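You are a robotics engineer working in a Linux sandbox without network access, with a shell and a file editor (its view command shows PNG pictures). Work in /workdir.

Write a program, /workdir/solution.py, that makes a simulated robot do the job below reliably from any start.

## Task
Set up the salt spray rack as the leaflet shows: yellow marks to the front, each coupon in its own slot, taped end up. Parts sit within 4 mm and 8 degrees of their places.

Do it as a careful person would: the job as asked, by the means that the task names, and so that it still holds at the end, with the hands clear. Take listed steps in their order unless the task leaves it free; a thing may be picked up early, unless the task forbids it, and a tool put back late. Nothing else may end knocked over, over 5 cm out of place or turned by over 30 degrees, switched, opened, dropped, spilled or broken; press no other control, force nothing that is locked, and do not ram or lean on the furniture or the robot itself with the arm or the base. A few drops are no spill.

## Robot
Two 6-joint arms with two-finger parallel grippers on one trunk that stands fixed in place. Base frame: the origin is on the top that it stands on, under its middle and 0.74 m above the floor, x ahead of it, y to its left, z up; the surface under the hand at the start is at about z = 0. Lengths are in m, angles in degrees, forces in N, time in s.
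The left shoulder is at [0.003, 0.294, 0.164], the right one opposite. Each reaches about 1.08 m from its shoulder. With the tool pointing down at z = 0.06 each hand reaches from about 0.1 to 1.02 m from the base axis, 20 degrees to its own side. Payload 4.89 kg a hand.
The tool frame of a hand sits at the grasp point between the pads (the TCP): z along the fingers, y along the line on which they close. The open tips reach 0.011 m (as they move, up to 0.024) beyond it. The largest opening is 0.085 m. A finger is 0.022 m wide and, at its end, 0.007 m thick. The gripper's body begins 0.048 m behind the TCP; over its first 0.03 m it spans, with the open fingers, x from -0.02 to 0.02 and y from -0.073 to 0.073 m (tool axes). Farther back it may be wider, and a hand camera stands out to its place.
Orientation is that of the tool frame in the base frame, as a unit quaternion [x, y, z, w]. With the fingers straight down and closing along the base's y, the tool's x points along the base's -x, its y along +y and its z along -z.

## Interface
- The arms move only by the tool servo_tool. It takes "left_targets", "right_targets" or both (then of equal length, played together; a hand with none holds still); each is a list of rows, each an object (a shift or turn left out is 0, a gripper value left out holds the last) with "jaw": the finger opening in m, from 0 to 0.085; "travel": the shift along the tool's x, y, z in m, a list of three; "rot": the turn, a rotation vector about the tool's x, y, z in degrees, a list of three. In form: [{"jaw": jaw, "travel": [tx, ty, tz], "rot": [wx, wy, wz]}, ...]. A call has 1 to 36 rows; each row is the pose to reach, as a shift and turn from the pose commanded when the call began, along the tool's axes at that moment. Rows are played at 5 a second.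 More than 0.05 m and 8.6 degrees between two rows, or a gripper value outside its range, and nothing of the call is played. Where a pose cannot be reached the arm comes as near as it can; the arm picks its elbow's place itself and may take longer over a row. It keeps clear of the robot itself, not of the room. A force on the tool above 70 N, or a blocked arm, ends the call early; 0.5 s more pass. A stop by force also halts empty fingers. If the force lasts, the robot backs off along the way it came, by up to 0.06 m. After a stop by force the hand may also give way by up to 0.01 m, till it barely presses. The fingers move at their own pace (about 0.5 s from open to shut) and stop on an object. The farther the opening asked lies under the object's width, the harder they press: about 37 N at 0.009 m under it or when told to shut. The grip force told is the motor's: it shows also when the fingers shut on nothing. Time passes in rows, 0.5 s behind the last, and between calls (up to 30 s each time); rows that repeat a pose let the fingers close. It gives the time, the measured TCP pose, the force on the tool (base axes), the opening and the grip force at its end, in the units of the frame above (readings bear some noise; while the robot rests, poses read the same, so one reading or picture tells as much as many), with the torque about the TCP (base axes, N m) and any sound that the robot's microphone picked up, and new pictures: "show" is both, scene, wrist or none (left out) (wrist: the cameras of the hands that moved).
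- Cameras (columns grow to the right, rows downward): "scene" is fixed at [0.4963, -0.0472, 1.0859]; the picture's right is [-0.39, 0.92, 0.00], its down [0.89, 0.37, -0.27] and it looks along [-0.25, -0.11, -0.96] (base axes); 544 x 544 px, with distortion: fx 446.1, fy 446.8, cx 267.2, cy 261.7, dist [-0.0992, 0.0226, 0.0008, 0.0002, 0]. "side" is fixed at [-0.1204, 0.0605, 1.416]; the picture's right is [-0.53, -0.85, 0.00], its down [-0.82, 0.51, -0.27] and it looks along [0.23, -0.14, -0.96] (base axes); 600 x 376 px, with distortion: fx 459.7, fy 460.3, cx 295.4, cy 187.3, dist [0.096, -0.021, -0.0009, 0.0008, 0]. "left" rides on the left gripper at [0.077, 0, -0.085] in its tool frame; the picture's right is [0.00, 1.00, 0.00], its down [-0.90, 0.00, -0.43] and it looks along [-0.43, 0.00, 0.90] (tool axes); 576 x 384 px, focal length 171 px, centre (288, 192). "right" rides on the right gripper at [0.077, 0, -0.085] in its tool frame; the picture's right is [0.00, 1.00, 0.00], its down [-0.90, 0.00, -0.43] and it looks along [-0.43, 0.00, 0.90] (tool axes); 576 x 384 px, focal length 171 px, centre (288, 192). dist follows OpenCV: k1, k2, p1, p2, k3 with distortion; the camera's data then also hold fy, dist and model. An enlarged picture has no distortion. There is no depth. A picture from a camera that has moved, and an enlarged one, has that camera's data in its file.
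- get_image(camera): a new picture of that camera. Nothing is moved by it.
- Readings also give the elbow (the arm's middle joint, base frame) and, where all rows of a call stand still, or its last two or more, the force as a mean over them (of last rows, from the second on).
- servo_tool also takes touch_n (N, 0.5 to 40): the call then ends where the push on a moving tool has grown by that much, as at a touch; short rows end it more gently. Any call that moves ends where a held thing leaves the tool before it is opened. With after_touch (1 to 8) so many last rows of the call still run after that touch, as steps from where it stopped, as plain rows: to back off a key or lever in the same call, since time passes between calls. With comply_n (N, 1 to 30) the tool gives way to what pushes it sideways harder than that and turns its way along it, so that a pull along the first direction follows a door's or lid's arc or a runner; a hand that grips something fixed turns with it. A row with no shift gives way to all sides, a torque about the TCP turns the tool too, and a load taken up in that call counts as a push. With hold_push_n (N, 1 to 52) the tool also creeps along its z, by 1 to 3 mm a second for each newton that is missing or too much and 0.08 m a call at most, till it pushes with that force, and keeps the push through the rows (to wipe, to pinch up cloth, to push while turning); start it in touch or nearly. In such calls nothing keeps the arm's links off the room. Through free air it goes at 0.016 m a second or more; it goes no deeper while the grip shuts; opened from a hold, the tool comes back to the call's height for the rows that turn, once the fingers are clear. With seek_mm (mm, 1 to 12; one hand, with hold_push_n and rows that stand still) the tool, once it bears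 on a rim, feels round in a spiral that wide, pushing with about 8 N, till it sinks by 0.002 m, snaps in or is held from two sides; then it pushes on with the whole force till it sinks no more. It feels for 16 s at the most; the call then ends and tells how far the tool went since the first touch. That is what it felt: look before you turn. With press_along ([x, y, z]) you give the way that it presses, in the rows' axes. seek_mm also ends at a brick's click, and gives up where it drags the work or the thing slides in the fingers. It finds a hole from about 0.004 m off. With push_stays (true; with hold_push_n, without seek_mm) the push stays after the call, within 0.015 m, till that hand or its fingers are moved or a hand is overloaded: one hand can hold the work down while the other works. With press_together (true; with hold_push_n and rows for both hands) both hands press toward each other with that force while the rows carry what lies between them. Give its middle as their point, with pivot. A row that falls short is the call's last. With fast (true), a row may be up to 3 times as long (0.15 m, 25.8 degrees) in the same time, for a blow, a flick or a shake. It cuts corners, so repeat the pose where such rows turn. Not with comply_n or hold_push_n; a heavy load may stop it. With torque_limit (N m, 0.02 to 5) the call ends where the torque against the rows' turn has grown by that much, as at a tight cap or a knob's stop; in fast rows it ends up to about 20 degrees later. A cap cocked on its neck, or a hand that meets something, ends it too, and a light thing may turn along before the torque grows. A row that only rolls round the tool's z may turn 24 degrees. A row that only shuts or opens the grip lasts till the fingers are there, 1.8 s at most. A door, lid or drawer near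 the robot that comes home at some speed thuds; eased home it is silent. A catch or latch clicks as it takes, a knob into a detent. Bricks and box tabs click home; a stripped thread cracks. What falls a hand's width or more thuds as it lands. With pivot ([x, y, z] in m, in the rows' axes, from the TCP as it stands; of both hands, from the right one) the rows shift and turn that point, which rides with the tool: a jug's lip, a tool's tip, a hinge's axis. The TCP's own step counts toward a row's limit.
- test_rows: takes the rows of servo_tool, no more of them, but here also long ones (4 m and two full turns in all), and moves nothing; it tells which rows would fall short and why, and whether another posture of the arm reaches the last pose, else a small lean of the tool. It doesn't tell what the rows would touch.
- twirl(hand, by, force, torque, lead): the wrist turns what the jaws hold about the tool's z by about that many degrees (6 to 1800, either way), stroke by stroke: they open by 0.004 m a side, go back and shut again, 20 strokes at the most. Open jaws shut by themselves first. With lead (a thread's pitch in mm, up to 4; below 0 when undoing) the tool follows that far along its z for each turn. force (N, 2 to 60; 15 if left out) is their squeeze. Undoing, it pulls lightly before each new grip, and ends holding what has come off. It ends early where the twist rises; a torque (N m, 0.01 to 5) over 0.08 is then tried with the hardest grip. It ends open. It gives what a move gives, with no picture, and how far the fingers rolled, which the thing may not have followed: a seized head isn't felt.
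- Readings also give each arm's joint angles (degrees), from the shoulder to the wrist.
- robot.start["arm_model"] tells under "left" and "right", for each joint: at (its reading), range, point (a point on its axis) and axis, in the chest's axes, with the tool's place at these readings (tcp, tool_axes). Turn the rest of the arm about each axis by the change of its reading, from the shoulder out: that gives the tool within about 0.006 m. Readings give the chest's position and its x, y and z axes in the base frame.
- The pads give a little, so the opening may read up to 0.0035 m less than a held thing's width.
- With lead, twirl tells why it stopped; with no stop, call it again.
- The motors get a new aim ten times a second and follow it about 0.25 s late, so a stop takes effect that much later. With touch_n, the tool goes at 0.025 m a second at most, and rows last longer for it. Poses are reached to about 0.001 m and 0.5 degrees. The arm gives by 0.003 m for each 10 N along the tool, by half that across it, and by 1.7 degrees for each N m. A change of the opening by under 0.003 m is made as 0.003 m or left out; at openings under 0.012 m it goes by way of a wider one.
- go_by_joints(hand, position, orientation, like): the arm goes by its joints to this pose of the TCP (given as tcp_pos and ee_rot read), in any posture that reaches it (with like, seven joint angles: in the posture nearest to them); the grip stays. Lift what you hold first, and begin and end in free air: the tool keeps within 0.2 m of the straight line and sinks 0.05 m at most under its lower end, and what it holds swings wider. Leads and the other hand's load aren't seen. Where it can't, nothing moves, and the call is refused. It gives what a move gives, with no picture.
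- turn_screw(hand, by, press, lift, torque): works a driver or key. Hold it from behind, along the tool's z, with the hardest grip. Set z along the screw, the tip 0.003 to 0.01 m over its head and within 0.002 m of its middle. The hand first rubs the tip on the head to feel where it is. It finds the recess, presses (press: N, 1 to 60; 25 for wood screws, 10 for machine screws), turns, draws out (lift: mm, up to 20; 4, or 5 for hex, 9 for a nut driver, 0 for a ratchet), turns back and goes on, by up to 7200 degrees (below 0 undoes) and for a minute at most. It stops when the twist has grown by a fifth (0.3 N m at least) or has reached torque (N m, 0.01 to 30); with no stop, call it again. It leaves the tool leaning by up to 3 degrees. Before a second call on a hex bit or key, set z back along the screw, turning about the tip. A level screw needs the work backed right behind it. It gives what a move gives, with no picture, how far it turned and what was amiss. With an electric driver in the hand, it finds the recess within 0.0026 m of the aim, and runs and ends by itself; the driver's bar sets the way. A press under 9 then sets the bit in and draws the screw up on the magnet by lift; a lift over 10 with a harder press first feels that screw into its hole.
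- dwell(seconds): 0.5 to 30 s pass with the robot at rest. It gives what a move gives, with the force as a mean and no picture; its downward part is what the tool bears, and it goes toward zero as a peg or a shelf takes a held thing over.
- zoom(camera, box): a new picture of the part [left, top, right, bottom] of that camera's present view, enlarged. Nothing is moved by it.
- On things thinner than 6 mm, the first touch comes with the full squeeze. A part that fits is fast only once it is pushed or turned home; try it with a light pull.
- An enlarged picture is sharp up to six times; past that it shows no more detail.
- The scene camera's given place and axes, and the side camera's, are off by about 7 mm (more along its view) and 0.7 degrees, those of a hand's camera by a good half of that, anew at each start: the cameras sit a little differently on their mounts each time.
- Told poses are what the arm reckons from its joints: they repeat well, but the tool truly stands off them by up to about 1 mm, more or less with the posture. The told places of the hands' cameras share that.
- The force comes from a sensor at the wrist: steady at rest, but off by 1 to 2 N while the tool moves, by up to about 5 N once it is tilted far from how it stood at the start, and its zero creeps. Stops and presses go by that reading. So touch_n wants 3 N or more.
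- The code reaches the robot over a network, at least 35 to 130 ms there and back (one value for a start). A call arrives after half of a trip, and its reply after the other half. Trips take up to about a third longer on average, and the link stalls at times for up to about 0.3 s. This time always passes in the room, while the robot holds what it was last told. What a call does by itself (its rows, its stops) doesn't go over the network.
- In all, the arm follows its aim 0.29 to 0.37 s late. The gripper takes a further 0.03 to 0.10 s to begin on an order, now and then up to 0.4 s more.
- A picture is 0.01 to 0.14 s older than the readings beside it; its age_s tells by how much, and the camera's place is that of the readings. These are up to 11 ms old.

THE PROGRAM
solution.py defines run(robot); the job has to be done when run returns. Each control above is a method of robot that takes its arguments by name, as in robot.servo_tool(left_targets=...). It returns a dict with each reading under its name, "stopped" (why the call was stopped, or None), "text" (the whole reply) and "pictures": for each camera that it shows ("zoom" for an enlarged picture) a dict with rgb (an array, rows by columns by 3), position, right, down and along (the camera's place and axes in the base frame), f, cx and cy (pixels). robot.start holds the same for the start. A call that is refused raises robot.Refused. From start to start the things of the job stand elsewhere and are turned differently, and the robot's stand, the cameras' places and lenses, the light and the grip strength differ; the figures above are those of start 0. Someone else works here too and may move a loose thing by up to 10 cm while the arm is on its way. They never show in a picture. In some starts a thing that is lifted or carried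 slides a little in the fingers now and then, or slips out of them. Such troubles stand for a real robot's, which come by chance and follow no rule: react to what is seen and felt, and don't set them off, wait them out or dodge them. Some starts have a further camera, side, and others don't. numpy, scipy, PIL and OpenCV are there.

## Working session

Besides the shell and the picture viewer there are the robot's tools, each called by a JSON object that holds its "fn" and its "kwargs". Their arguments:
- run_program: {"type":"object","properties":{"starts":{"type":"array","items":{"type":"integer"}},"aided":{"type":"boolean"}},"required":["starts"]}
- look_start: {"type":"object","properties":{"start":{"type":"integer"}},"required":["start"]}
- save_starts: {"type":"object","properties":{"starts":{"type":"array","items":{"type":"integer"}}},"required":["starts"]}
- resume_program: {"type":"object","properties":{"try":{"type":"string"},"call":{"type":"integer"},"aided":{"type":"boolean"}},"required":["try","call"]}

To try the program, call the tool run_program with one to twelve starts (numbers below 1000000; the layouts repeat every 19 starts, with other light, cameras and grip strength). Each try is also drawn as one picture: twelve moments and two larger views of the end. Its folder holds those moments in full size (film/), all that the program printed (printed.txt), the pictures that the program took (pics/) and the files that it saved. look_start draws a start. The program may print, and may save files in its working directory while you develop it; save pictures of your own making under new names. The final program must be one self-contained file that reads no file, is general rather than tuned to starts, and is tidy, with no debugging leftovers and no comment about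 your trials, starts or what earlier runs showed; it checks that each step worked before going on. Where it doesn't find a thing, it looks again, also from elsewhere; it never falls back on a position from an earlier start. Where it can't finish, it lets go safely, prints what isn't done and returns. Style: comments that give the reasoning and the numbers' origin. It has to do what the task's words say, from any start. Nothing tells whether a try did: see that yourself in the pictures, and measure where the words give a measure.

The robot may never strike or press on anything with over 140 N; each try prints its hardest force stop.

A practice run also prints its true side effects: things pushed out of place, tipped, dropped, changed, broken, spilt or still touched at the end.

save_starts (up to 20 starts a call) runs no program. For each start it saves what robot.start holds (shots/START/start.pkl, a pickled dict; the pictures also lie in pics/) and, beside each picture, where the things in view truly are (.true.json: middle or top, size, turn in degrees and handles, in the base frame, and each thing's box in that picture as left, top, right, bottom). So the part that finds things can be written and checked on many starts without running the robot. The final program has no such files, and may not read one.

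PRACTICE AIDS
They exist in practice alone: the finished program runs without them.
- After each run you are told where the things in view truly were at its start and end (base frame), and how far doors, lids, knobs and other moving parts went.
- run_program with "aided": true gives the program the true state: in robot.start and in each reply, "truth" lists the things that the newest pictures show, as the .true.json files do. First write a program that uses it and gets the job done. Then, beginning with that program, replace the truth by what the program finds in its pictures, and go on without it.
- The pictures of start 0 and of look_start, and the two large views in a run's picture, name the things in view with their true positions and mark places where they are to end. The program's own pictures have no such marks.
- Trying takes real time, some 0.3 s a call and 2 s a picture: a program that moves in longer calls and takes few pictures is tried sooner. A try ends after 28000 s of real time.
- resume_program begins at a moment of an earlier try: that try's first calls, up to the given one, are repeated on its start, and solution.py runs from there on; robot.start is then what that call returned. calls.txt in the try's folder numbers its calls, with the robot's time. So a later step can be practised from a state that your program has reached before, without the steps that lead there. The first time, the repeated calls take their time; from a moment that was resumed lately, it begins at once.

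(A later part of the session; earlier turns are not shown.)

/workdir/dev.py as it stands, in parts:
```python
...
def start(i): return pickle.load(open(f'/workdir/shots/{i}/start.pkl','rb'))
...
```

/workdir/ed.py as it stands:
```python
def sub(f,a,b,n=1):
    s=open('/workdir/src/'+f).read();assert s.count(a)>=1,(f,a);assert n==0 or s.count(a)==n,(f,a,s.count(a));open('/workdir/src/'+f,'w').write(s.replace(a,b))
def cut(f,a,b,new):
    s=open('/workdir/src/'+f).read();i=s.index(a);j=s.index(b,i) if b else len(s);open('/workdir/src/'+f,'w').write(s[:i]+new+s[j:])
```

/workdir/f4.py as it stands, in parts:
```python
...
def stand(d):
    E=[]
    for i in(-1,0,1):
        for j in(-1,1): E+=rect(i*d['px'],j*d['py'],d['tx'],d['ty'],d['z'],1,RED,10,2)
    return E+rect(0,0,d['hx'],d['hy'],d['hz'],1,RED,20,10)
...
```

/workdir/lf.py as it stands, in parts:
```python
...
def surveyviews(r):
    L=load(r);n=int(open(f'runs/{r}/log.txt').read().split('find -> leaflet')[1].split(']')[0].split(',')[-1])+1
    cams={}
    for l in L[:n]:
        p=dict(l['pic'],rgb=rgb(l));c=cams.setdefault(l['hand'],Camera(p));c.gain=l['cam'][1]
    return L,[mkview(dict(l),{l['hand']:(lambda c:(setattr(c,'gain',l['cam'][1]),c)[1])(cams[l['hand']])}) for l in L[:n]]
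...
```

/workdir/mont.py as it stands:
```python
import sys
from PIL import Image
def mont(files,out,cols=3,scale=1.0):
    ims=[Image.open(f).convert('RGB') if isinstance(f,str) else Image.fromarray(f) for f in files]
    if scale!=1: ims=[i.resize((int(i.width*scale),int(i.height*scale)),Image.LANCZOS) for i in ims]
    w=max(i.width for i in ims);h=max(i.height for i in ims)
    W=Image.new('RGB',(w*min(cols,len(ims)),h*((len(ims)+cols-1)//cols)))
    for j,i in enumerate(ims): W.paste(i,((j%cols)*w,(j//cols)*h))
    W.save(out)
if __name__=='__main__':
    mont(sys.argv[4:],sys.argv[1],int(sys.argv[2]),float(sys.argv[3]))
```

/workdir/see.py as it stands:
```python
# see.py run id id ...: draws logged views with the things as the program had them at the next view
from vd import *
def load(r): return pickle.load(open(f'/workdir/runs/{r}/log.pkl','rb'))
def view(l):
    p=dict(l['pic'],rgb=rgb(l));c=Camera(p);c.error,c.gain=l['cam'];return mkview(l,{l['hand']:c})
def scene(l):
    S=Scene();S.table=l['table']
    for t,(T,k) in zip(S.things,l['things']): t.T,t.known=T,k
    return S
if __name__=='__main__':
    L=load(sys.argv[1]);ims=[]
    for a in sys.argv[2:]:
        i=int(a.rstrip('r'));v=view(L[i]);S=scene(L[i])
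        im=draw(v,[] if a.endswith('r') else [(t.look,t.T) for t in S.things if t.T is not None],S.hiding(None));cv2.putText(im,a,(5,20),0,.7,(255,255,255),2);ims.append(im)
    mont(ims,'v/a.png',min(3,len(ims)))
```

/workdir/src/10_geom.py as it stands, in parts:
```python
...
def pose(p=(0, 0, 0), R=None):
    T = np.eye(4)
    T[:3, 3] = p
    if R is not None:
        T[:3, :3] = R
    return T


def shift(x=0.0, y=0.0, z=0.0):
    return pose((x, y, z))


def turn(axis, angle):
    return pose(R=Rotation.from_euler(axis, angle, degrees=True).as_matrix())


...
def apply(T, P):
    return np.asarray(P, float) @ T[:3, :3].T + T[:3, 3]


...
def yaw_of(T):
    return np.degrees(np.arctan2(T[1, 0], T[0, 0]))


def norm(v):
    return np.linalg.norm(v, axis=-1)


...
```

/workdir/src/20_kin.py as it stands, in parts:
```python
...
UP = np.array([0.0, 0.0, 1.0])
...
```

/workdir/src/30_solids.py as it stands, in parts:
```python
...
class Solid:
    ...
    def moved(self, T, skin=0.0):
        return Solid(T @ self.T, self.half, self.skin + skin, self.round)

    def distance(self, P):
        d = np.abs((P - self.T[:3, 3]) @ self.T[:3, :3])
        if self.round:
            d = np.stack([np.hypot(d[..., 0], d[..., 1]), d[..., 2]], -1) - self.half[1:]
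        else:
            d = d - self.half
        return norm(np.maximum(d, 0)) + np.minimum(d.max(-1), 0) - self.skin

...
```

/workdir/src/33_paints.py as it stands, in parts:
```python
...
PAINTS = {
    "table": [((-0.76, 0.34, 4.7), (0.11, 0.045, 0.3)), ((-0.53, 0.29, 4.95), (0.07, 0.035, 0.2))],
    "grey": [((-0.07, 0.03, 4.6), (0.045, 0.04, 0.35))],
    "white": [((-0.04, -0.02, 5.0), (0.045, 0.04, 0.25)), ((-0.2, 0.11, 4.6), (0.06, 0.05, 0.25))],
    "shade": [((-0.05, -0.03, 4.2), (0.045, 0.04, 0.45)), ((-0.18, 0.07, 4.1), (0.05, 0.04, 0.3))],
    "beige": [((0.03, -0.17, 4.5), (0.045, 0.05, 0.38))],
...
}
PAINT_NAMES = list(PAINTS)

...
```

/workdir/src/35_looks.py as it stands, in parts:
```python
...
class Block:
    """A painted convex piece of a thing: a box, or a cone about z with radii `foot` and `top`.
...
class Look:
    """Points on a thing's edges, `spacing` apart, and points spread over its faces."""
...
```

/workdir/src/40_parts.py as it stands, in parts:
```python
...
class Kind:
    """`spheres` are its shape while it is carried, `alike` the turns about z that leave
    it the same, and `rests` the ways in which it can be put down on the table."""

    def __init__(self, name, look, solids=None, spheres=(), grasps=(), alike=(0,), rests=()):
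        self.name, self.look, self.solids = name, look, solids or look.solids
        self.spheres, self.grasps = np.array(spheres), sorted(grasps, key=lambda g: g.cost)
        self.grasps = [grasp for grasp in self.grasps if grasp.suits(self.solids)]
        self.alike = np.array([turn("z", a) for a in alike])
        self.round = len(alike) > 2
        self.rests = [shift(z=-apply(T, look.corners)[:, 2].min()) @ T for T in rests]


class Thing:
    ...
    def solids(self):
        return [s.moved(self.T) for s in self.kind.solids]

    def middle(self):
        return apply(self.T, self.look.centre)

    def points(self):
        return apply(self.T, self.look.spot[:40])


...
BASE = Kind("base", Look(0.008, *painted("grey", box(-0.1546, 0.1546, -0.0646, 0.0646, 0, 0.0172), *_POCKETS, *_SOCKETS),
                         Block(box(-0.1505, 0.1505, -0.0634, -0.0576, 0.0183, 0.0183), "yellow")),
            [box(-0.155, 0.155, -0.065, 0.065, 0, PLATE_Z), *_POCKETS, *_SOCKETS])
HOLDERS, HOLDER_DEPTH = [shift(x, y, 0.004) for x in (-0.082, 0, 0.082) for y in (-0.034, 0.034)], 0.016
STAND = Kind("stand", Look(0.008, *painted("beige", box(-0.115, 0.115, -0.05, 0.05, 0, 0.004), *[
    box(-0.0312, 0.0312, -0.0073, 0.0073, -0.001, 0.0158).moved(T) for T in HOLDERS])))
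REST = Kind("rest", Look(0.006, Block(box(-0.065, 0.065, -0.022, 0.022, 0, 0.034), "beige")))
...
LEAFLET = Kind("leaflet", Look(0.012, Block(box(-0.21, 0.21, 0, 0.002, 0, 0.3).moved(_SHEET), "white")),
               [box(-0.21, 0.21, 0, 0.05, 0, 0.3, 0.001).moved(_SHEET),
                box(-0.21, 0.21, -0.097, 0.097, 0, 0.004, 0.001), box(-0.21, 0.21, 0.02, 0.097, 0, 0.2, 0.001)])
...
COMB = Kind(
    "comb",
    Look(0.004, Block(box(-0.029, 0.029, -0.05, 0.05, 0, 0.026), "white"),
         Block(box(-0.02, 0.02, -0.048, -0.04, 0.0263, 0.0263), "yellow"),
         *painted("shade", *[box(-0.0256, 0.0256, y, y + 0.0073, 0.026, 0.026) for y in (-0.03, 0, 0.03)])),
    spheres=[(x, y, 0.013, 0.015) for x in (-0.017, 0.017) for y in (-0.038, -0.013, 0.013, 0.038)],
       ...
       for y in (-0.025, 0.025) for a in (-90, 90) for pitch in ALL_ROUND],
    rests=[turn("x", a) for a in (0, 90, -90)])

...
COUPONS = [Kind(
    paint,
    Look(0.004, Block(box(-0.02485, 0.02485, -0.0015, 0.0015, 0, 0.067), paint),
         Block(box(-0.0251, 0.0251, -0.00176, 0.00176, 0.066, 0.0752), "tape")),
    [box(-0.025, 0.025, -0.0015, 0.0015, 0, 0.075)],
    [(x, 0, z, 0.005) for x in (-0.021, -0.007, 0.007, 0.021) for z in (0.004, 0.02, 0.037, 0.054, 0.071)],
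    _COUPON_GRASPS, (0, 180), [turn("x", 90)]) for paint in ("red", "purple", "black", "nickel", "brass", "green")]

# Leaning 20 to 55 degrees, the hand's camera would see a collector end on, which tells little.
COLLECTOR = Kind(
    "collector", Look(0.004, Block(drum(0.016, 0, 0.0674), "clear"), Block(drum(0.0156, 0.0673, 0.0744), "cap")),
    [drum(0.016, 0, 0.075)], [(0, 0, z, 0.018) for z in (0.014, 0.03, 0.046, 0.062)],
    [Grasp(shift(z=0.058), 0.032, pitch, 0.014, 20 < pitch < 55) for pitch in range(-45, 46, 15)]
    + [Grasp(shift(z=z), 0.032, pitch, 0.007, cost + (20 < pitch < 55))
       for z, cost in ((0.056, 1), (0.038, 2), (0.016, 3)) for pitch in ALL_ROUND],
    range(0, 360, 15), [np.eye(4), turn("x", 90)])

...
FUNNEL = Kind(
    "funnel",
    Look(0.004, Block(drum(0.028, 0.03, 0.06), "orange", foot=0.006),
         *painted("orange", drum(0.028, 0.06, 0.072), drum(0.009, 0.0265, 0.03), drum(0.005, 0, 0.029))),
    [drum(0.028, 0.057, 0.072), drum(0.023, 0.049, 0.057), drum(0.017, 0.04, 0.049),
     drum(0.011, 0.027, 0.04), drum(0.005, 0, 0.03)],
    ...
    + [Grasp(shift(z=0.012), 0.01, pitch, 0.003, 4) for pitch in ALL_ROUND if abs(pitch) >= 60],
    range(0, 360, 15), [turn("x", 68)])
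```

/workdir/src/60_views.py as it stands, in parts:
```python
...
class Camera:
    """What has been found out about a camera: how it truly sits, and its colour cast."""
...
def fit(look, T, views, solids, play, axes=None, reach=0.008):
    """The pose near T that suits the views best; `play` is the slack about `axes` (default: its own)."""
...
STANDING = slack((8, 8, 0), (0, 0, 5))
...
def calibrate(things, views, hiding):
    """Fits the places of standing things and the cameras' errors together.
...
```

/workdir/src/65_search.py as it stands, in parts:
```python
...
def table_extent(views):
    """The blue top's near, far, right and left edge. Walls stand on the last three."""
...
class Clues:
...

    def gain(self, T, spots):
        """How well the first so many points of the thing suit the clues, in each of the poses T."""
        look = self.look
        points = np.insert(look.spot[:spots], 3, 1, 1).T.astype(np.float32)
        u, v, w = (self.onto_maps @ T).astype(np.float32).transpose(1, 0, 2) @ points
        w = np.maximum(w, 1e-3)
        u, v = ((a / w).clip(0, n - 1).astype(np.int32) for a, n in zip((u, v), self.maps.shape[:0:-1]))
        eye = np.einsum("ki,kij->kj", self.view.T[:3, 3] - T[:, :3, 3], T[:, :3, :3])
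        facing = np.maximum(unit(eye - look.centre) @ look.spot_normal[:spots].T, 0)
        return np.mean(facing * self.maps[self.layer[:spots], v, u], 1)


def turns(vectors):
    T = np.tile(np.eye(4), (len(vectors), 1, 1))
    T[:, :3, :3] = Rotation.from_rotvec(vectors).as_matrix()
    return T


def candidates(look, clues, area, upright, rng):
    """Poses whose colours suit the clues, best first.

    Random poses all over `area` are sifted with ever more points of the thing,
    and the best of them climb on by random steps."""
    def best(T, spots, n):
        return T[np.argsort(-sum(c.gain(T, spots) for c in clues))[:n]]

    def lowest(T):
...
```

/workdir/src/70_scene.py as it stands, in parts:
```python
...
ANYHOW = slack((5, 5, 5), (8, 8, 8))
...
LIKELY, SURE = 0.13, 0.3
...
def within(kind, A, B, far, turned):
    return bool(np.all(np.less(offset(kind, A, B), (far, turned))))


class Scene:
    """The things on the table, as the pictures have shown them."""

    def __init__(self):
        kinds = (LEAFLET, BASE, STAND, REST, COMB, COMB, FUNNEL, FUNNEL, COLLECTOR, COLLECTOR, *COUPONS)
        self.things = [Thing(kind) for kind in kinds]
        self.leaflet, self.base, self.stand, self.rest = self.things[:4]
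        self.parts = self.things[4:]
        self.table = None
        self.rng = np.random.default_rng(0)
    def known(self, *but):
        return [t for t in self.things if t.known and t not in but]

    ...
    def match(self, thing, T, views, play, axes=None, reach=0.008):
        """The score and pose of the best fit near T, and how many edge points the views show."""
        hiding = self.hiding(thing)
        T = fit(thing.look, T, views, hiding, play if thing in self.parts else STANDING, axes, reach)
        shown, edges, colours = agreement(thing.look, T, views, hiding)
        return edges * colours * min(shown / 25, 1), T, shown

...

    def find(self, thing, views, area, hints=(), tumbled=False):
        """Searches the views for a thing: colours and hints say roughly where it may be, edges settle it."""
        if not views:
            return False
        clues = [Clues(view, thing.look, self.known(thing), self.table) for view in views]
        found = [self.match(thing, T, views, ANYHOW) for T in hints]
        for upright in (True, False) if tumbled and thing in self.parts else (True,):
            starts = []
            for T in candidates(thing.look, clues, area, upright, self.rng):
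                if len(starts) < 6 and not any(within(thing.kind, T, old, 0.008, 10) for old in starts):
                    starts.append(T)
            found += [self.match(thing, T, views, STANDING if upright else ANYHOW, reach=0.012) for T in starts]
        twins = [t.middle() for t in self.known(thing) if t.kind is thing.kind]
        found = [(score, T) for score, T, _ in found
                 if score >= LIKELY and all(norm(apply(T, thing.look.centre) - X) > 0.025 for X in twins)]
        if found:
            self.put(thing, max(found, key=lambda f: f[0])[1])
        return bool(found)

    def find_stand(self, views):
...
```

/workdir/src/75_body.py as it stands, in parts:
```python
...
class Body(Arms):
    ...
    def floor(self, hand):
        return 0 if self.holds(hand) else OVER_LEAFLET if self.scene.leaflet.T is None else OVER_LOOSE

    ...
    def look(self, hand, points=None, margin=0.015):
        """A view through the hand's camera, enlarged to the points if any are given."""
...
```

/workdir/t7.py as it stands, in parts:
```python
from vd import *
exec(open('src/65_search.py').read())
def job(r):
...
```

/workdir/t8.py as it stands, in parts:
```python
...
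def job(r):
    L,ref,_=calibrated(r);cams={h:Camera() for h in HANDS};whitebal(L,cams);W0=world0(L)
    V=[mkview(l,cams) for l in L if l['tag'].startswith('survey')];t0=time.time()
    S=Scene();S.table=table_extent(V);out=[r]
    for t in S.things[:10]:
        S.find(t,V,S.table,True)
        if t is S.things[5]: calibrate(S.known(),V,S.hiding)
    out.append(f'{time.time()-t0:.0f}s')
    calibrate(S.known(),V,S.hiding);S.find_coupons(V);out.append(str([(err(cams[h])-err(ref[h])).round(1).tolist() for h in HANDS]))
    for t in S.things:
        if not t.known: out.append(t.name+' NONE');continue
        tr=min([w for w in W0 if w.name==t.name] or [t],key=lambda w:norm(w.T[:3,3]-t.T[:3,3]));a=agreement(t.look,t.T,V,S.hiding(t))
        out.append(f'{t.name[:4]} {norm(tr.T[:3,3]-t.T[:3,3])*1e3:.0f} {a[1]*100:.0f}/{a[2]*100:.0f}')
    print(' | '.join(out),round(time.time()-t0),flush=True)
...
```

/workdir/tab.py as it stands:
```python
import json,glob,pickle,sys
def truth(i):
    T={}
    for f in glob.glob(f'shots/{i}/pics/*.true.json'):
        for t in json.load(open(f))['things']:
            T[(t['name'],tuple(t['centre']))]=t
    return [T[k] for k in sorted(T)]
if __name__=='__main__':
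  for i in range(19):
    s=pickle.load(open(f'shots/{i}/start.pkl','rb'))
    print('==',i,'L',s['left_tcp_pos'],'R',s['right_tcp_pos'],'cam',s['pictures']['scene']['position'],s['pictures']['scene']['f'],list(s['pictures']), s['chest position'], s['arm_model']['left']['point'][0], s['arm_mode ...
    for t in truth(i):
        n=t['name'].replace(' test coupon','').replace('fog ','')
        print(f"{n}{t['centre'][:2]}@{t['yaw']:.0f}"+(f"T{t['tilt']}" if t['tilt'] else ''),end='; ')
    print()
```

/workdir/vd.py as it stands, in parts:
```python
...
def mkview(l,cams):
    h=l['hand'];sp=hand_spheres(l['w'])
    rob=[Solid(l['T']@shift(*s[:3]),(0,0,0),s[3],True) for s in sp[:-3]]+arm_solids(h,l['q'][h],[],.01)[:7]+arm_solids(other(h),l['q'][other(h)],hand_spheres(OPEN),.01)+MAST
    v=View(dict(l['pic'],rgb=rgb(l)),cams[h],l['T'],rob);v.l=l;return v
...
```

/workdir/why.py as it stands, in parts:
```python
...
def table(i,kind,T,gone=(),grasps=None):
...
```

```bash
cd /workdir && export OMP_NUM_THREADS=1 && cat dev.py; ls shots | head -30 | tr '\n' ' '; python3 - <<'E'
from dev import *
ims=[]
for i in (2,9,14,16,17,6,7,13):
    s=start(i);im=s['pictures']['scene']['rgb'].copy();cv2.putText(im,str(i),(5,25),0,.9,(255,255,0),2);ims.append(cv2.resize(im,None,fx=.75,fy=.75,interpolation=cv2.INTER_AREA))
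mont(ims,'v/a.png',4)
E
```

```text
import pickle,numpy as np,cv2,json,glob
from PIL import Image
from scipy.spatial.transform import Rotation as Ro
from mont import mont
from tab import truth
np.set_printoptions(precision=4,suppress=True,linewidth=160)
def start(i): return pickle.load(open(f'/workdir/shots/{i}/start.pkl','rb'))
def proj(p,X):
    X=np.asarray(X,float);d=X-p['position']
    z=d@p['along'];x=d@p['right']/z;y=d@p['down']/z
    if p.get('dist') is not None:
        k1,k2,p1,p2,k3=p['dist'];r=x*x+y*y;g=1+r*(k1+r*(k2+r*k3))
        x,y=x*g+2*p1*x*y+p2*(r+2*x*x),y*g+p1*(r+2*y*y)+2*p2*x*y
    return np.stack([p['cx']+p['f']*x,p['cy']+p.get('fy',p['f'])*y],-1),z
def ortho(p,z=0,x0=-0.25,x1=0.9,y0=-1.0,y1=1.0,res=0.002):
    xs=np.arange(x1,x0,-res);ys=np.arange(y1,y0,-res)
    X=np.stack(np.broadcast_arrays(xs[:,None],ys[None],z),-1)
    uv,d=proj(p,X);uv[d<0.01]=-9
    return cv2.remap(p['rgb'],uv[...,0].astype('f')-.5,uv[...,1].astype('f')-.5,cv2.INTER_LINEAR)
def loadpic(f):
    p=json.load(open(f.replace('.png','.json')));p={k:(np.array(v) if isinstance(v,list) else v) for k,v in p.items()};p['rgb']=np.array(Image.open(f).convert('RGB'));return p
def plane(p,T,x0,x1,y0,y1,res,grid=0.01):
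    xs=np.arange(x0,x1,res);ys=np.arange(y1,y0,-res)
    X=np.stack(np.broadcast_arrays(xs[None],ys[:,None],0.),-1)@T[:3,:3].T+T[:3,3]
    uv,d=proj(p,X);uv[d<0.01]=-9
    im=cv2.remap(p['rgb'],uv[...,0].astype('f')-.5,uv[...,1].astype('f')-.5,cv2.INTER_CUBIC)
    im=np.clip(im*1.5,0,255).astype('u1')
    if grid:
      for x in np.arange(np.ceil(x0/grid),x1/grid)*grid:
        c=int(round((x-x0)/res));im[:8,c:c+1]=(255,255,0);im[::6,c:c+1]=(255,255,0);cv2.putText(im,f'{x*1000:.0f}',(c+2,18),0,.33,(255,255,255))
      for y in np.arange(np.ceil(y0/grid),y1/grid)*grid:
        c=int(round((y1-y)/res));im[c:c+1,:8]=(255,255,0);im[c:c+1,::6]=(255,255,0);cv2.putText(im,f'{y*1000:.0f}',(2,c-2),0,.33,(255,255,255))
    return im
def loadlog(d):
    L=pickle.load(open(f'/workdir/runs/{d}/log.pkl','rb'))
    return L
def rgb(l): return cv2.imdecode(l['pic']['jpg'],1)
0 1 10 11 12 13 14 15 16 17 18 2 3 4 5 6 7 8 9 
```

View /workdir/v/a.png

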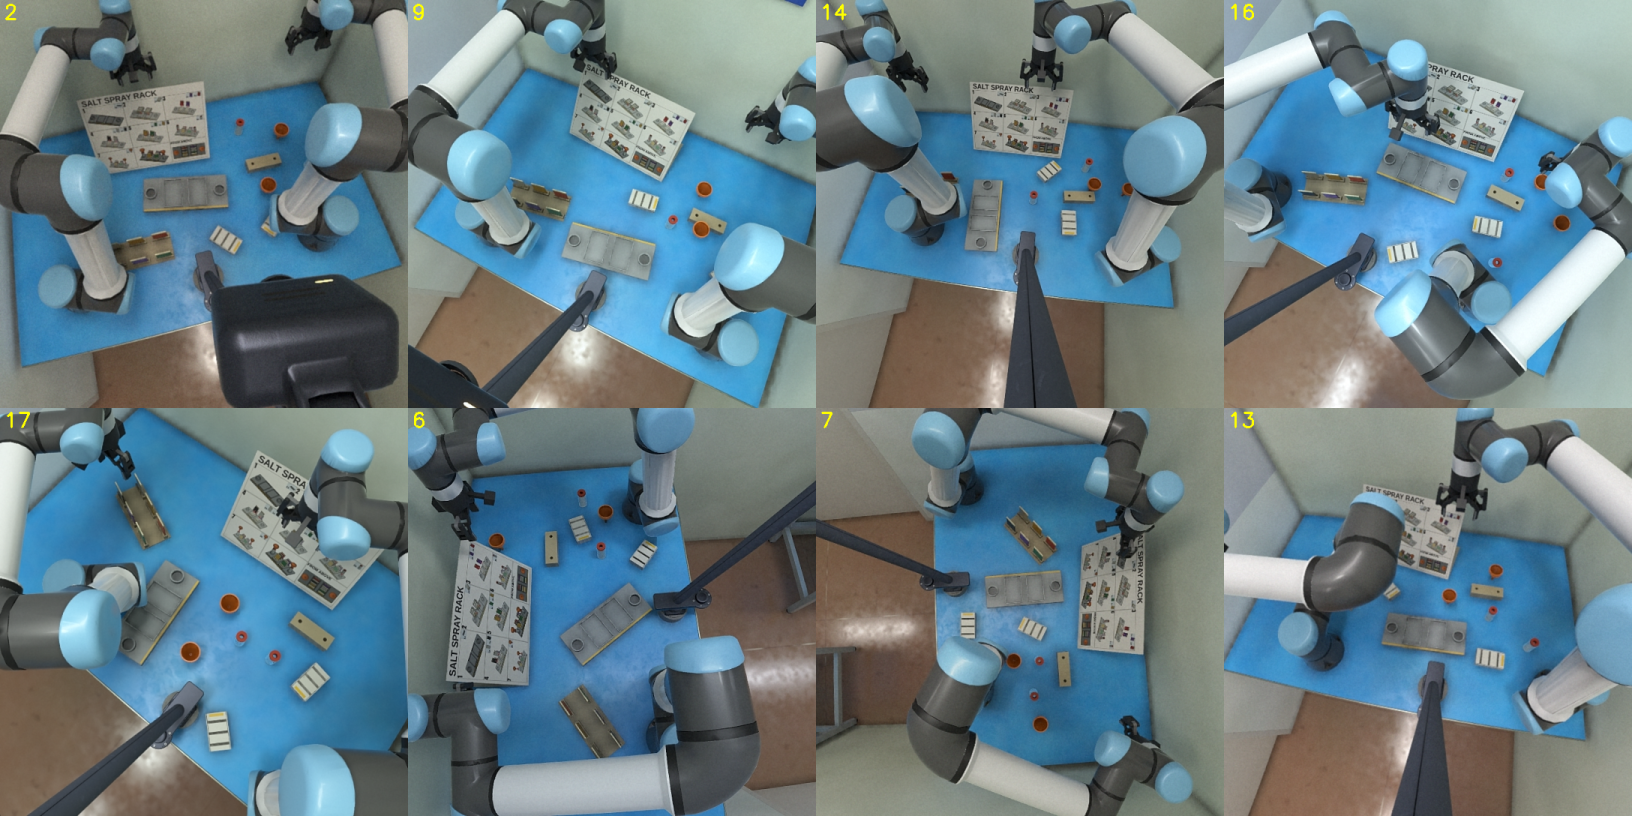

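```bash
cd /workdir && export OMP_NUM_THREADS=1 && grep "base\|collector\|GONE" runs/016_start6/log.txt | awk '$1>560' | cut -c1-140 | head -40; python3 see.py 016_start6 110 111 125 126 147 148
```

```text
          base True [228, 34, 17] tilt 0 yaw -145 ERR [-0.8 -1.  -0. ] true tilt 0 yaw -145
          collector True [285, -458, 37] tilt 0 yaw 1 ERR [-0.9 -1.3 -0.8] true tilt 0 yaw -88
          collector True [228, -228, 37] tilt 0 yaw -8 ERR [-1.2 -1.2 -0.8] true tilt 0 yaw 139
 563.6   refit -> base ok 0.40 [103, 104] [228, 34, 17] tilt 0 yaw -145 ERR [-0.5 -0.9 -0. ] true tilt 0 yaw -145 
 608.3   refit -> base ok 0.40 [111, 112] [228, 34, 17] tilt 0 yaw -145 ERR [-0.8 -0.9 -0. ] true tilt 0 yaw -145 
 702.3   refit -> base ok 0.45 [126, 127] [228, 34, 17] tilt 0 yaw -145 ERR [-1.1 -0.7 -0. ] true tilt 0 yaw -145 
 736.3  pick collector left cost 0.5 g0 w32 lean 0/0  call 412
 765.6   refit -> collector ok 0.69 [134] [228, -228, 37] tilt 0 yaw 0 ERR [-0.7 -1.1 -1.1] true tilt 0 yaw 139 
 778.2   refit -> collector ok 0.67 [134, 135] [228, -228, 37] tilt 0 yaw 0 ERR [-1.  -1.1 -0.6] true tilt 0 yaw 139 
 782.8  put collector  call 432
 786.6   refit -> base ok 0.49 [137, 138] [228, 34, 17] tilt 0 yaw -145 ERR [-0.6 -1.3 -0. ] true tilt 0 yaw -145 
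 792.0   refit -> base ok 0.48 [138, 139] [228, 34, 17] tilt 0 yaw -145 ERR [-0.6 -1.3 -0. ] true tilt 0 yaw -145 
 802.9   refit -> collector ok 0.70 [140] [126, -38, 55] tilt 0 yaw 0 ERR [-0.3 -1.8 -1.2] true tilt 0 yaw 142 
 802.9   refit -> base ok 0.75 [140] [228, 34, 17] tilt 0 yaw -145 ERR [-0.6 -1.3 -0. ] true tilt 0 yaw -145 
 802.9  pick collector right cost 1.1 g0 w32 lean 0/0  call 446
 811.5   refit -> collector ok 0.46 [142] [286, -457, 37] tilt 0 yaw 0 ERR [-0.4 -0.  -1.4] true tilt 0 yaw -88 
 823.3   refit -> collector ok 0.49 [142, 143] [286, -457, 37] tilt 0 yaw 0 ERR [-0.3 -0.2 -1. ] true tilt 0 yaw -88 
 827.8  put collector  call 462
 837.6   refit -> base ok 0.48 [145, 146] [225, 32, 17] tilt 0 yaw -145 ERR [-4.2 -2.8 -0. ] true tilt 0 yaw -145 
 843.0   refit -> base ok 0.46 [146, 147] [225, 32, 17] tilt 0 yaw -145 ERR [-4.3 -2.9 -0. ] true tilt 0 yaw -145 
 854.7   refit -> base ok 0.50 [147, 149] [225, 32, 17] tilt 0 yaw -145 ERR [-4.1 -2.9 -0. ] true tilt 0 yaw -145 
 864.2   refit -> base ok 0.50 [149, 151] [225, 32, 17] tilt 0 yaw -145 ERR [-4.1 -3.1 -0. ] true tilt 0 yaw -145 
 876.0   refit -> base ok 0.50 [151, 153] [228, 34, 17] tilt 0 yaw -145 ERR [-0.6 -0.6 -0. ] true tilt 0 yaw -145 
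 886.9   refit -> collector ok 0.63 [154] [332, 106, 55] tilt 0 yaw -0 ERR [-1.2 -0.  -0.6] true tilt 0 yaw -6 
 886.9   refit -> base ok 0.47 [154] [225, 32, 17] tilt 0 yaw -145 ERR [-3.8 -3.  -0. ] true tilt 0 yaw -145 
 886.9   inspect collector
 903.9    find -> collector True 0.61 [155, 156, 157] [331, 106, 56] tilt 0 yaw -0 ERR [-1.8 -0.  -0.2] true tilt 0 yaw -6 
 903.9    refit -> collector ok 0.61 [155, 156, 157] [331, 106, 56] tilt 0 yaw -0 ERR [-1.8 -0.  -0.2] true tilt 0 yaw -6 
 903.9    refit -> base ok 0.46 [155, 156, 157] [228, 34, 17] tilt 0 yaw -145 ERR [-0.6 -1.  -0. ] true tilt 0 yaw -145 
 939.1   refit -> base ok 0.53 [162, 163] [228, 35, 17] tilt 0 yaw -145 ERR [-1.1 -0.5 -0. ] true tilt 0 yaw -145 
 944.4   refit -> collector ok 0.53 [163, 164] [331, 106, 55] tilt 0 yaw 0 ERR [-1.9  0.3 -0.8] true tilt 0 yaw -6 
 956.6   refit -> collector ok 0.63 [165] [331, 107, 55] tilt 0 yaw 0 ERR [-1.8  0.6 -0.8] true tilt 0 yaw -6 
1008.1   refit -> base ok 0.36 [170, 171] [229, 34, 17] tilt 0 yaw -145 ERR [-0.5 -1.1 -0. ] true tilt 0 yaw -145 
1013.3   refit -> collector ok 0.56 [171, 172] [125, -36, 55] tilt 0 yaw 0 ERR [-0.9 -0.3 -0.8] true tilt 0 yaw 142 
1025.1   refit -> collector ok 0.58 [173] [125, -36, 55] tilt 0 yaw 0 ERR [-0.7 -0.2 -0.8] true tilt 0 yaw 141 
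1038.3   refit -> base ok 0.51 [174, 175, 176, 177] [229, 34, 17] tilt 0 yaw -145 ERR [-0.3 -1.4 -0. ] true tilt 0 yaw -145 
```

View /workdir/v/a.png

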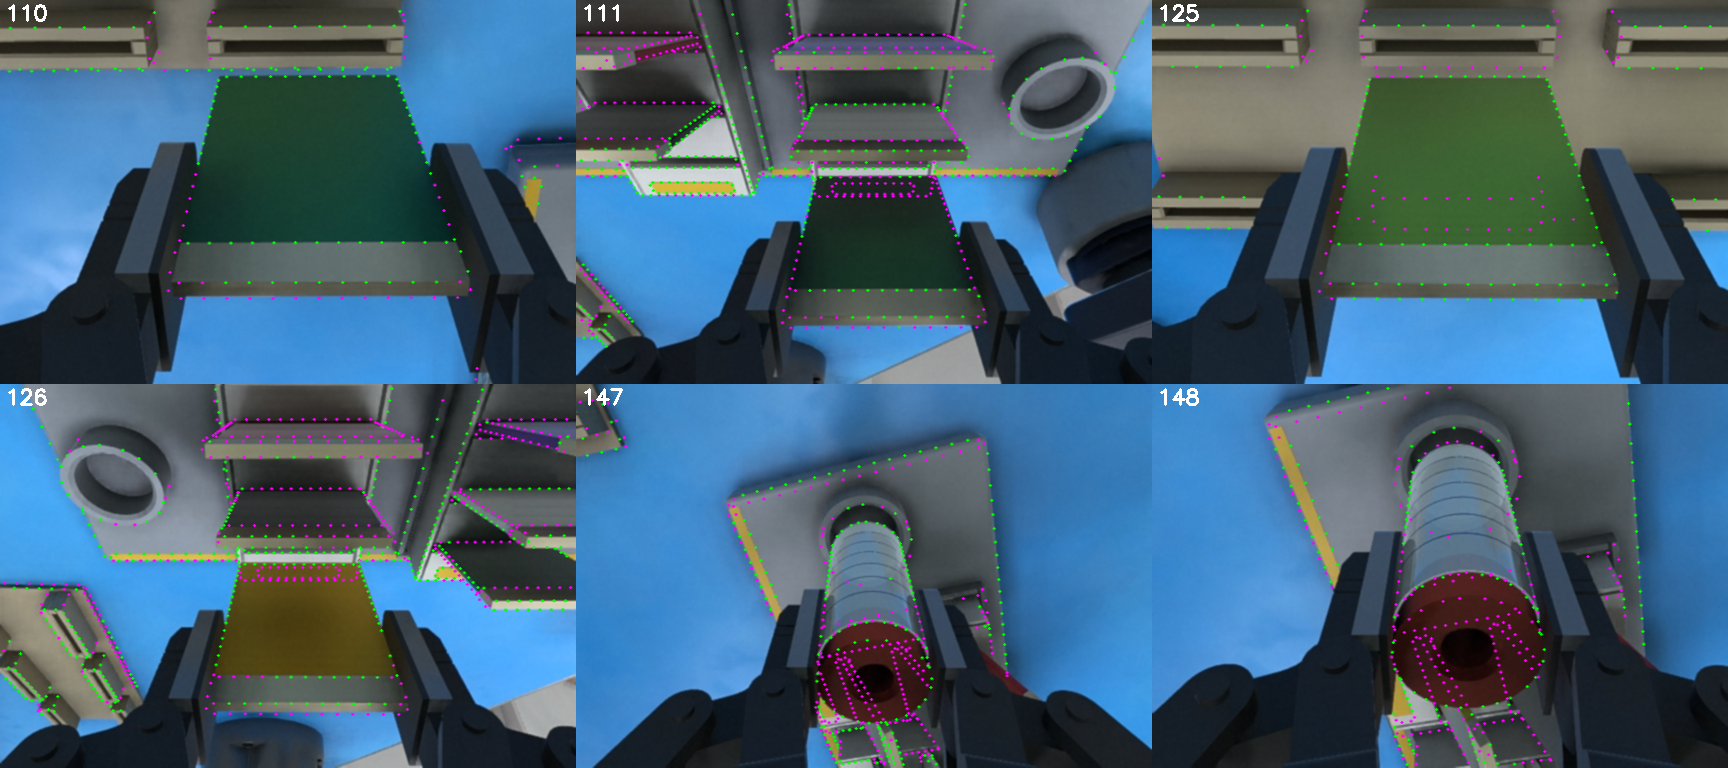

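```bash
cd /workdir && export OMP_NUM_THREADS=1 && cp -r src src_v2 && python3 - <<'E'
from ed import *
cut('65_search.py','    def gain(self, T, spots):','def turns(','''    def gain(self, T, spots):
        """The clues that the thing would cover in each of the poses T, judged by its first so many points."""
        P, N = self.look.spot[:spots], self.look.spot_normal[:spots]
        u, v, w = (self.onto_maps @ T).astype(np.float32).transpose(1, 0, 2) @ np.insert(P, 3, 1, 1).T.astype(np.float32)
        w = np.maximum(w, 0.1)
        u, v = ((a / w).clip(0, n - 1).astype(np.int32) for a, n in zip((u, v), self.maps.shape[:0:-1]))
        eye = np.einsum("ki,kij->kj", self.view.T[:3, 3] - T[:, :3, 3], T[:, :3, :3])
        area = np.maximum(eye @ N.T - np.sum(P * N, 1), 0).astype(np.float32) / (w * w * w)
        return np.mean(area * self.maps[self.layer[:spots], v, u], 1)


''')
cut('65_search.py','def candidates(',None,'''def candidates(look, clues, area, lie, rng):
    """Poses whose colours suit the clues, with their gains, best first; `lie` is how it lies, or None for anyhow.

    Random poses all over `area` are sifted with ever more points of the thing,
    and the best of them climb on by random steps."""
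    def best(T, spots, n):
        return T[np.argsort(-sum(c.gain(T, spots) for c in clues))[:n]]

    def lowest(T):
        return np.min(T[:, 2, :3] @ look.corners[::1 + len(look.corners) // 50].T + T[:, 2, 3:], 1)

    near, far, right, left = area
    anyhow = lie is None
    n = int(np.clip((far - near) * (left - right) * (3e5 if anyhow else 4e4), 3000, 1.5e5))
    T = turns(rng.uniform(0, 2 * np.pi, (n, 1)) * UP) @ (turns(rng.normal(size=(n, 3)) * 1.5) if anyhow else lie)
    T[:, 2, 3] += rng.exponential(0.012, n) * anyhow - lowest(T)
    T[:, :2, 3] = rng.uniform((near, right), (far, left), (n, 2)) - T[:, :2, :3] @ look.centre
    T = best(best(T, 24, 2000), 120, 60 if anyhow else 30)
    free = np.array([1] * 6 if anyhow else [1, 1, 0, 0, 0, 1])
    for size in np.geomspace(0.5, 0.03, 14 if anyhow else 9):
        step = rng.normal(size=(len(T) * 24, 6)) * free * size * rng.uniform(0.2, 1, (len(T) * 24, 1))
        step[::24] = 0
        step[1::24], step[2::24], step[3::24] = np.pi * np.eye(6)[3:] * free  # end for end
        tried = np.repeat(T, 24, 0) @ shift(*look.centre)
        middles = tried[:, :3, 3] + step[:, :3] * look.size * 0.6
        tried = turns(step[:, 3:]) @ tried
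        tried[:, :3, 3] = middles - tried[:, :3, :3] @ look.centre
        tried[:, 2, 3] -= np.minimum(lowest(tried), 0)
        gain = sum(c.gain(tried, 200) for c in clues).reshape(-1, 24)
        order = np.argsort(-gain.max(1))[:max(12, int(0.85 * len(T)))]
        T, gain = tried.reshape(-1, 24, 4, 4)[order, gain.argmax(1)[order]], gain.max(1)[order]
    return zip(gain, T)
''')
sub('70_scene.py','''        for upright in (True, False) if tumbled and thing in self.parts else (True,):
            starts = []
            for T in candidates(thing.look, clues, area, upright, self.rng):
                if len(starts) < 6 and not any(within(thing.kind, T, old, 0.008, 10) for old in starts):
                    starts.append(T)
            found += [self.match(thing, T, views, STANDING if upright else ANYHOW, reach=0.012) for T in starts]
        twins = [t.middle() for t in self.known(thing) if t.kind is thing.kind]
        found = [(score, T) for score, T, _ in found
                 if score >= LIKELY and all(norm(apply(T, thing.look.centre) - X) > 0.025 for X in twins)]
        if found:
''','''        starts = []
        for lie in [*thing.kind.lies, None] if tumbled and thing in self.parts else [np.eye(4)]:
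            own = []
            for gain, T in candidates(thing.look, clues, area, lie, self.rng):
                if len(own) < 5 and not any(within(thing.kind, T, old, 0.008, 10) for _, old, _ in own):
                    own.append((gain, T, ANYHOW if lie is None else None))
            starts += own
        enough = max(0, 0.4 * max(start[0] for start in starts))
        found += [self.match(thing, T, views, play, reach=0.012 + 0.04 * thing.look.size) for gain, T, play in starts if gain > enough]
        found = [(score, T) for score, T, _ in found if score >= LIKELY and self.possible(thing, T)]
        if found:
''')
sub('70_scene.py','''    def find(self, thing,''','''    def possible(self, thing, T):
        """Whether a thing could be at T: between the walls, and in no other thing deeper than its seat lets it."""
        P = apply(T, thing.look.spot[:60])
        if np.any(P[:, :2].max(0) > self.table[1::2] + 0.03) or P[:, 1].min() < self.table[2] - 0.03:
            return False
        for other_thing in self.known(thing):
            inside = np.min([s.distance(P) for s in other_thing.solids()], 0) < 0.001
            if inside.mean() > (0.55 if thing in self.parts and other_thing.kind is not thing.kind else 0.2):
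                return False
        return True

    def find(self, thing,''')
sub('70_scene.py','''        T = fit(thing.look, T, views, hiding, play if thing in self.parts else STANDING, axes, reach)''','''        if play is None or thing not in self.parts:
            play, axes = STANDING, pose(apply(T, thing.look.centre))
        T = fit(thing.look, T, views, hiding, play, axes, reach)''')
sub('40_parts.py','''    it the same, and `rests` the ways in which it can be put down on the table."""

    def __init__(self, name, look, solids=None, spheres=(), grasps=(), alike=(0,), rests=()):''','''    it the same, `rests` the ways in which it can be put down, and `falls` others that it may fall into."""

    def __init__(self, name, look, solids=None, spheres=(), grasps=(), alike=(0,), rests=(), falls=()):''')
sub('40_parts.py','''for T in rests]
''','''for T in rests]
        self.lies = [*rests, *falls]
''')
sub('40_parts.py','''    rests=[turn("x", a) for a in (0, 90, -90)])''','''    rests=[turn("x", a) for a in (0, 90, -90)], falls=[turn("y", a) for a in (90, -90, 180)])''')
sub('40_parts.py','''    range(0, 360, 15), [np.eye(4), turn("x", 90)])''','''    range(0, 360, 15), [np.eye(4), turn("x", 90)], [turn("x", 180)])''')
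sub('40_parts.py','''    range(0, 360, 15), [turn("x", 68)])''','''    range(0, 360, 15), [turn("x", 68)], [np.eye(4), turn("x", 180)])''')
sub('40_parts.py','''(0, 180), [turn("x", 90)]) for paint in ("red", "purple", "black", "nickel", "brass", "green")]
''','''(0, 180), [turn("x", 90)], [np.eye(4)]) for paint in FINISHES]
# The stand as it is first seen, with a coupon of some finish in each holder.
FULL_STAND = Kind("stand", Look(0.008, *STAND.look.blocks, *[
    Block(block.solid.moved(T), paint) for T in HOLDERS for block, paint in zip(COUPONS[0].look.blocks, ("finish", "tape"))]))
''')
sub('33_paints.py','''PAINT_NAMES = list(PAINTS)''','''FINISHES = ("red", "purple", "black", "nickel", "brass", "green")
PAINTS["finish"] = [cluster for paint in FINISHES for cluster in PAINTS[paint]]
PAINT_NAMES = list(PAINTS)''')
E
cat > sv.py <<'E'
# offline survey on logged views
from see import *
import re
def surveyviews(r,n=None):
    L=load(r);txt=open(f'runs/{r}/log.txt').read()
    n=n or int(txt.split('find -> leaflet')[1].split(']')[0].split(',')[-1])+1
    cams={}
    for l in L[:n]:
        c=cams.setdefault(l['hand'],Camera(dict(l['pic'],rgb=rgb(l))))
    V=[]
    for l in L[:n]: cams[l['hand']].gain=l['cam'][1];V.append(mkview(l,cams))
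    return L,V
def world(L):
    W=[]
    for l in L[:45]:
        for k,xs in l['truth'].items():
            for x in xs:
                if not any(n==k and norm(np.array(y['centre'])-x['centre'])<.02 for n,y in W): W.append((k,x))
    return W
def errof(t,W):
    c=[x for n,x in W if n==t.name]
    if not c or t.T is None: return '?'
    p=t.T[:2,3];x=min(c,key=lambda x:norm(p-x['centre'][:2]));d=norm(p-x['centre'][:2])*1e3;a=(yaw_of(t.T)-x['yaw']+90)%180-90
    return f"{d:.0f}"+('' if t.kind.round or abs(a)<2 else f"/{a:.0f}d")
def go(r):
    L,V=surveyviews(r);W=world(L);S=Scene();S.table=table_extent(V);out=[];t0=time.time()
    S.stand.kind=FULL_STAND;S.stand.look=FULL_STAND.look
    for kinds in ((BASE,FUNNEL),(LEAFLET,FULL_STAND),(REST,COMB,COLLECTOR)):
        for t in S.things:
            if t.kind in kinds:
                ok=S.find(t,V,S.table);out.append(f"{t.name[:4]} "+(f"{S.match(t,t.T,V,None,reach=.001)[0]:.2f} {errof(t,W)}" if ok else '--'))
        calibrate(S.known(),V,S.hiding)
    print(r,f'{time.time()-t0:.0f}s',' | '.join(out),flush=True)
if __name__=='__main__':
    from multiprocessing import Pool
    with Pool(2) as p: p.map(go,sys.argv[1:],1)
E
python3 sv.py $(cd runs; ls -d 016* 008*)
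```

```text
008_start12 20s base 0.27 8 | funn 0.30 9 | funn 0.27 8 | leaf 0.52 1 | stan 0.39 1 | rest 0.43 1 | comb 0.57 1 | comb 0.50 0 | coll 0.50 1 | coll 0.60 1
008_start0 24s base 0.29 6 | funn 0.33 4 | funn 0.36 4 | leaf 0.58 0 | stan 0.45 1 | rest 0.40 1 | comb 0.62 1 | comb 0.60 1 | coll 0.48 1 | coll 0.45 1
008_start17 24s base 0.33 8 | funn 0.36 7 | funn 0.49 7 | leaf 0.56 1 | stan 0.39 1 | rest 0.36 1 | comb 0.53 1 | comb 0.47 1 | coll 0.36 1 | coll 0.37 1
008_start8 25s base 0.29 7 | funn 0.29 2 | funn 0.24 10 | leaf 0.56 1 | stan 0.41 0 | rest 0.49 1 | comb 0.64 1 | comb 0.59 0 | coll 0.43 1 | coll 0.44 1
016_start14 29s base 0.15 387/88d | funn 0.26 3 | funn 0.25 3 | leaf 0.13 67/-21d | stan 0.21 1 | rest 0.34 1 | comb 0.50 1 | comb 0.15 295/-41d | coll -- | coll --
016_start16 32s base 0.22 3 | funn 0.19 7 | funn 0.21 6 | leaf 0.59 0 | stan 0.33 1 | rest 0.38 1 | comb 0.53 0 | comb 0.47 1 | coll 0.50 1 | coll 0.34 1
016_start2 21s base 0.30 7 | funn 0.33 6 | funn 0.29 8 | leaf 0.52 2 | stan 0.48 1 | rest 0.33 1 | comb 0.53 2 | comb 0.53 1 | coll 0.47 1 | coll 0.41 2
016_start17 35s base 0.17 429/87d | funn 0.25 2 | funn 0.22 9 | leaf 0.19 107 | stan 0.40 1 | rest 0.42 1 | comb 0.18 65/-90d | comb 0.56 1 | coll 0.41 0 | coll 0.39 1
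016_start9 35s base 0.15 460/-23d | funn 0.27 2 | funn 0.28 3 | leaf 0.31 49 | stan 0.38 1 | rest 0.35 0 | comb 0.56 0 | comb 0.62 0 | coll 0.42 0 | coll --
016_start6 46s base 0.17 336/53d | funn 0.15 6 | funn 0.18 12 | leaf 0.14 58/-18d | stan 0.34 2 | rest 0.36 1 | comb 0.17 411/75d | comb 0.56 1 | coll 0.45 2 | coll --
```

```bash
cd /workdir && export OMP_NUM_THREADS=1 && python3 - <<'E'
from ed import *
sub('65_search.py','''    def best(T, spots, n):
        return T[np.argsort(-sum(c.gain(T, spots) for c in clues))[:n]]
''','''    def best(T, spots, n):
        # No one patch of the table gets more than a fifth of the places: it may only look alike.
        T = T[np.argsort(-sum(c.gain(T, spots) for c in clues))[:10 * n]]
        patches = np.floor((T[:, :2, :3] @ look.centre + T[:, :2, 3]) / (2 * look.size)) @ (1, 1000)
        rank = np.zeros(len(T))
        for patch in set(patches):
            rank[patches == patch] = np.arange(np.sum(patches == patch))
        return T[rank < n / 5][:n]
''')
sub('65_search.py','''        order = np.argsort(-gain.max(1))[:max(12, int(0.85 * len(T)))]
        T, gain = tried.reshape(-1, 24, 4, 4)[order, gain.argmax(1)[order]], gain.max(1)[order]
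''','''        order = np.argsort(-gain.max(1))[:max(30, int(0.85 * len(T)))]
        T, gain = tried.reshape(-1, 24, 4, 4)[order, gain.argmax(1)[order]], gain.max(1)[order]
''')
sub('70_scene.py','''                if len(own) < 5 and not any(within(thing.kind, T, old, 0.008, 10) for _, old, _ in own):''','''                if len(own) < 6 and not any(within(thing.kind, T, old, 0.2 * thing.look.size, 12) for _, old, _ in own):''')
s=open('sv.py').read().replace("((BASE,FUNNEL),(LEAFLET,FULL_STAND),(REST,COMB,COLLECTOR))","((FUNNEL,),(LEAFLET,BASE),(FULL_STAND,REST,COMB,COLLECTOR))");open('sv.py','w').write(s)
E
python3 sv.py $(cd runs; ls -d 016* 008*)
```

```text
008_start0 17s funn 0.36 4 | funn 0.33 4 | leaf 0.60 0 | base 0.50 1 | stan 0.45 1 | rest 0.39 1 | comb 0.63 1 | comb 0.60 1 | coll 0.48 1 | coll 0.45 1
008_start12 20s funn 0.30 4 | funn 0.28 9 | leaf 0.54 1 | base 0.44 1 | stan 0.39 1 | rest 0.44 1 | comb 0.56 0 | comb 0.51 0 | coll 0.51 1 | coll 0.59 1
008_start17 25s funn 0.37 7 | funn 0.49 7 | leaf 0.57 2 | base 0.47 2 | stan 0.39 1 | rest 0.36 1 | comb 0.54 1 | comb 0.46 1 | coll 0.37 1 | coll 0.36 1
008_start8 28s funn 0.28 4 | funn 0.24 10 | leaf 0.55 2 | base 0.45 1 | stan 0.42 0 | rest 0.48 1 | comb 0.64 1 | comb 0.59 1 | coll 0.42 1 | coll 0.44 1
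016_start14 38s funn 0.26 4 | funn 0.25 3 | leaf 0.44 4 | base 0.25 1 | stan 0.37 1 | rest 0.34 1 | comb 0.50 1 | comb 0.48 1 | coll 0.41 0 | coll 0.38 1
016_start16 48s funn 0.21 6 | funn 0.19 7 | leaf 0.57 0 | base 0.38 1 | stan 0.33 1 | rest 0.37 1 | comb 0.53 0 | comb 0.47 2 | coll 0.49 1 | coll --
016_start17 43s funn 0.25 2 | funn 0.22 9 | leaf 0.55 2 | base 0.39 1 | stan 0.37 1 | rest 0.38 1 | comb 0.50 1 | comb 0.43 1 | coll 0.37 0 | coll 0.36 1
016_start2 27s funn 0.33 6 | funn 0.29 7 | leaf 0.43 3 | base 0.36 2 | stan 0.47 1 | rest 0.34 1 | comb 0.53 2 | comb 0.53 1 | coll 0.47 1 | coll 0.41 2
016_start6 25s funn 0.18 12 | funn 0.15 6 | leaf 0.32 11 | base 0.27 1 | stan 0.15 15 | rest 0.30 1 | comb 0.50 1 | comb 0.37 1 | coll 0.44 2 | coll 0.29 1
016_start9 26s funn 0.28 4 | funn 0.27 2 | leaf 0.54 1 | base 0.43 0 | stan 0.38 1 | rest 0.34 0 | comb 0.62 0 | comb 0.56 0 | coll 0.43 0 | coll --
```

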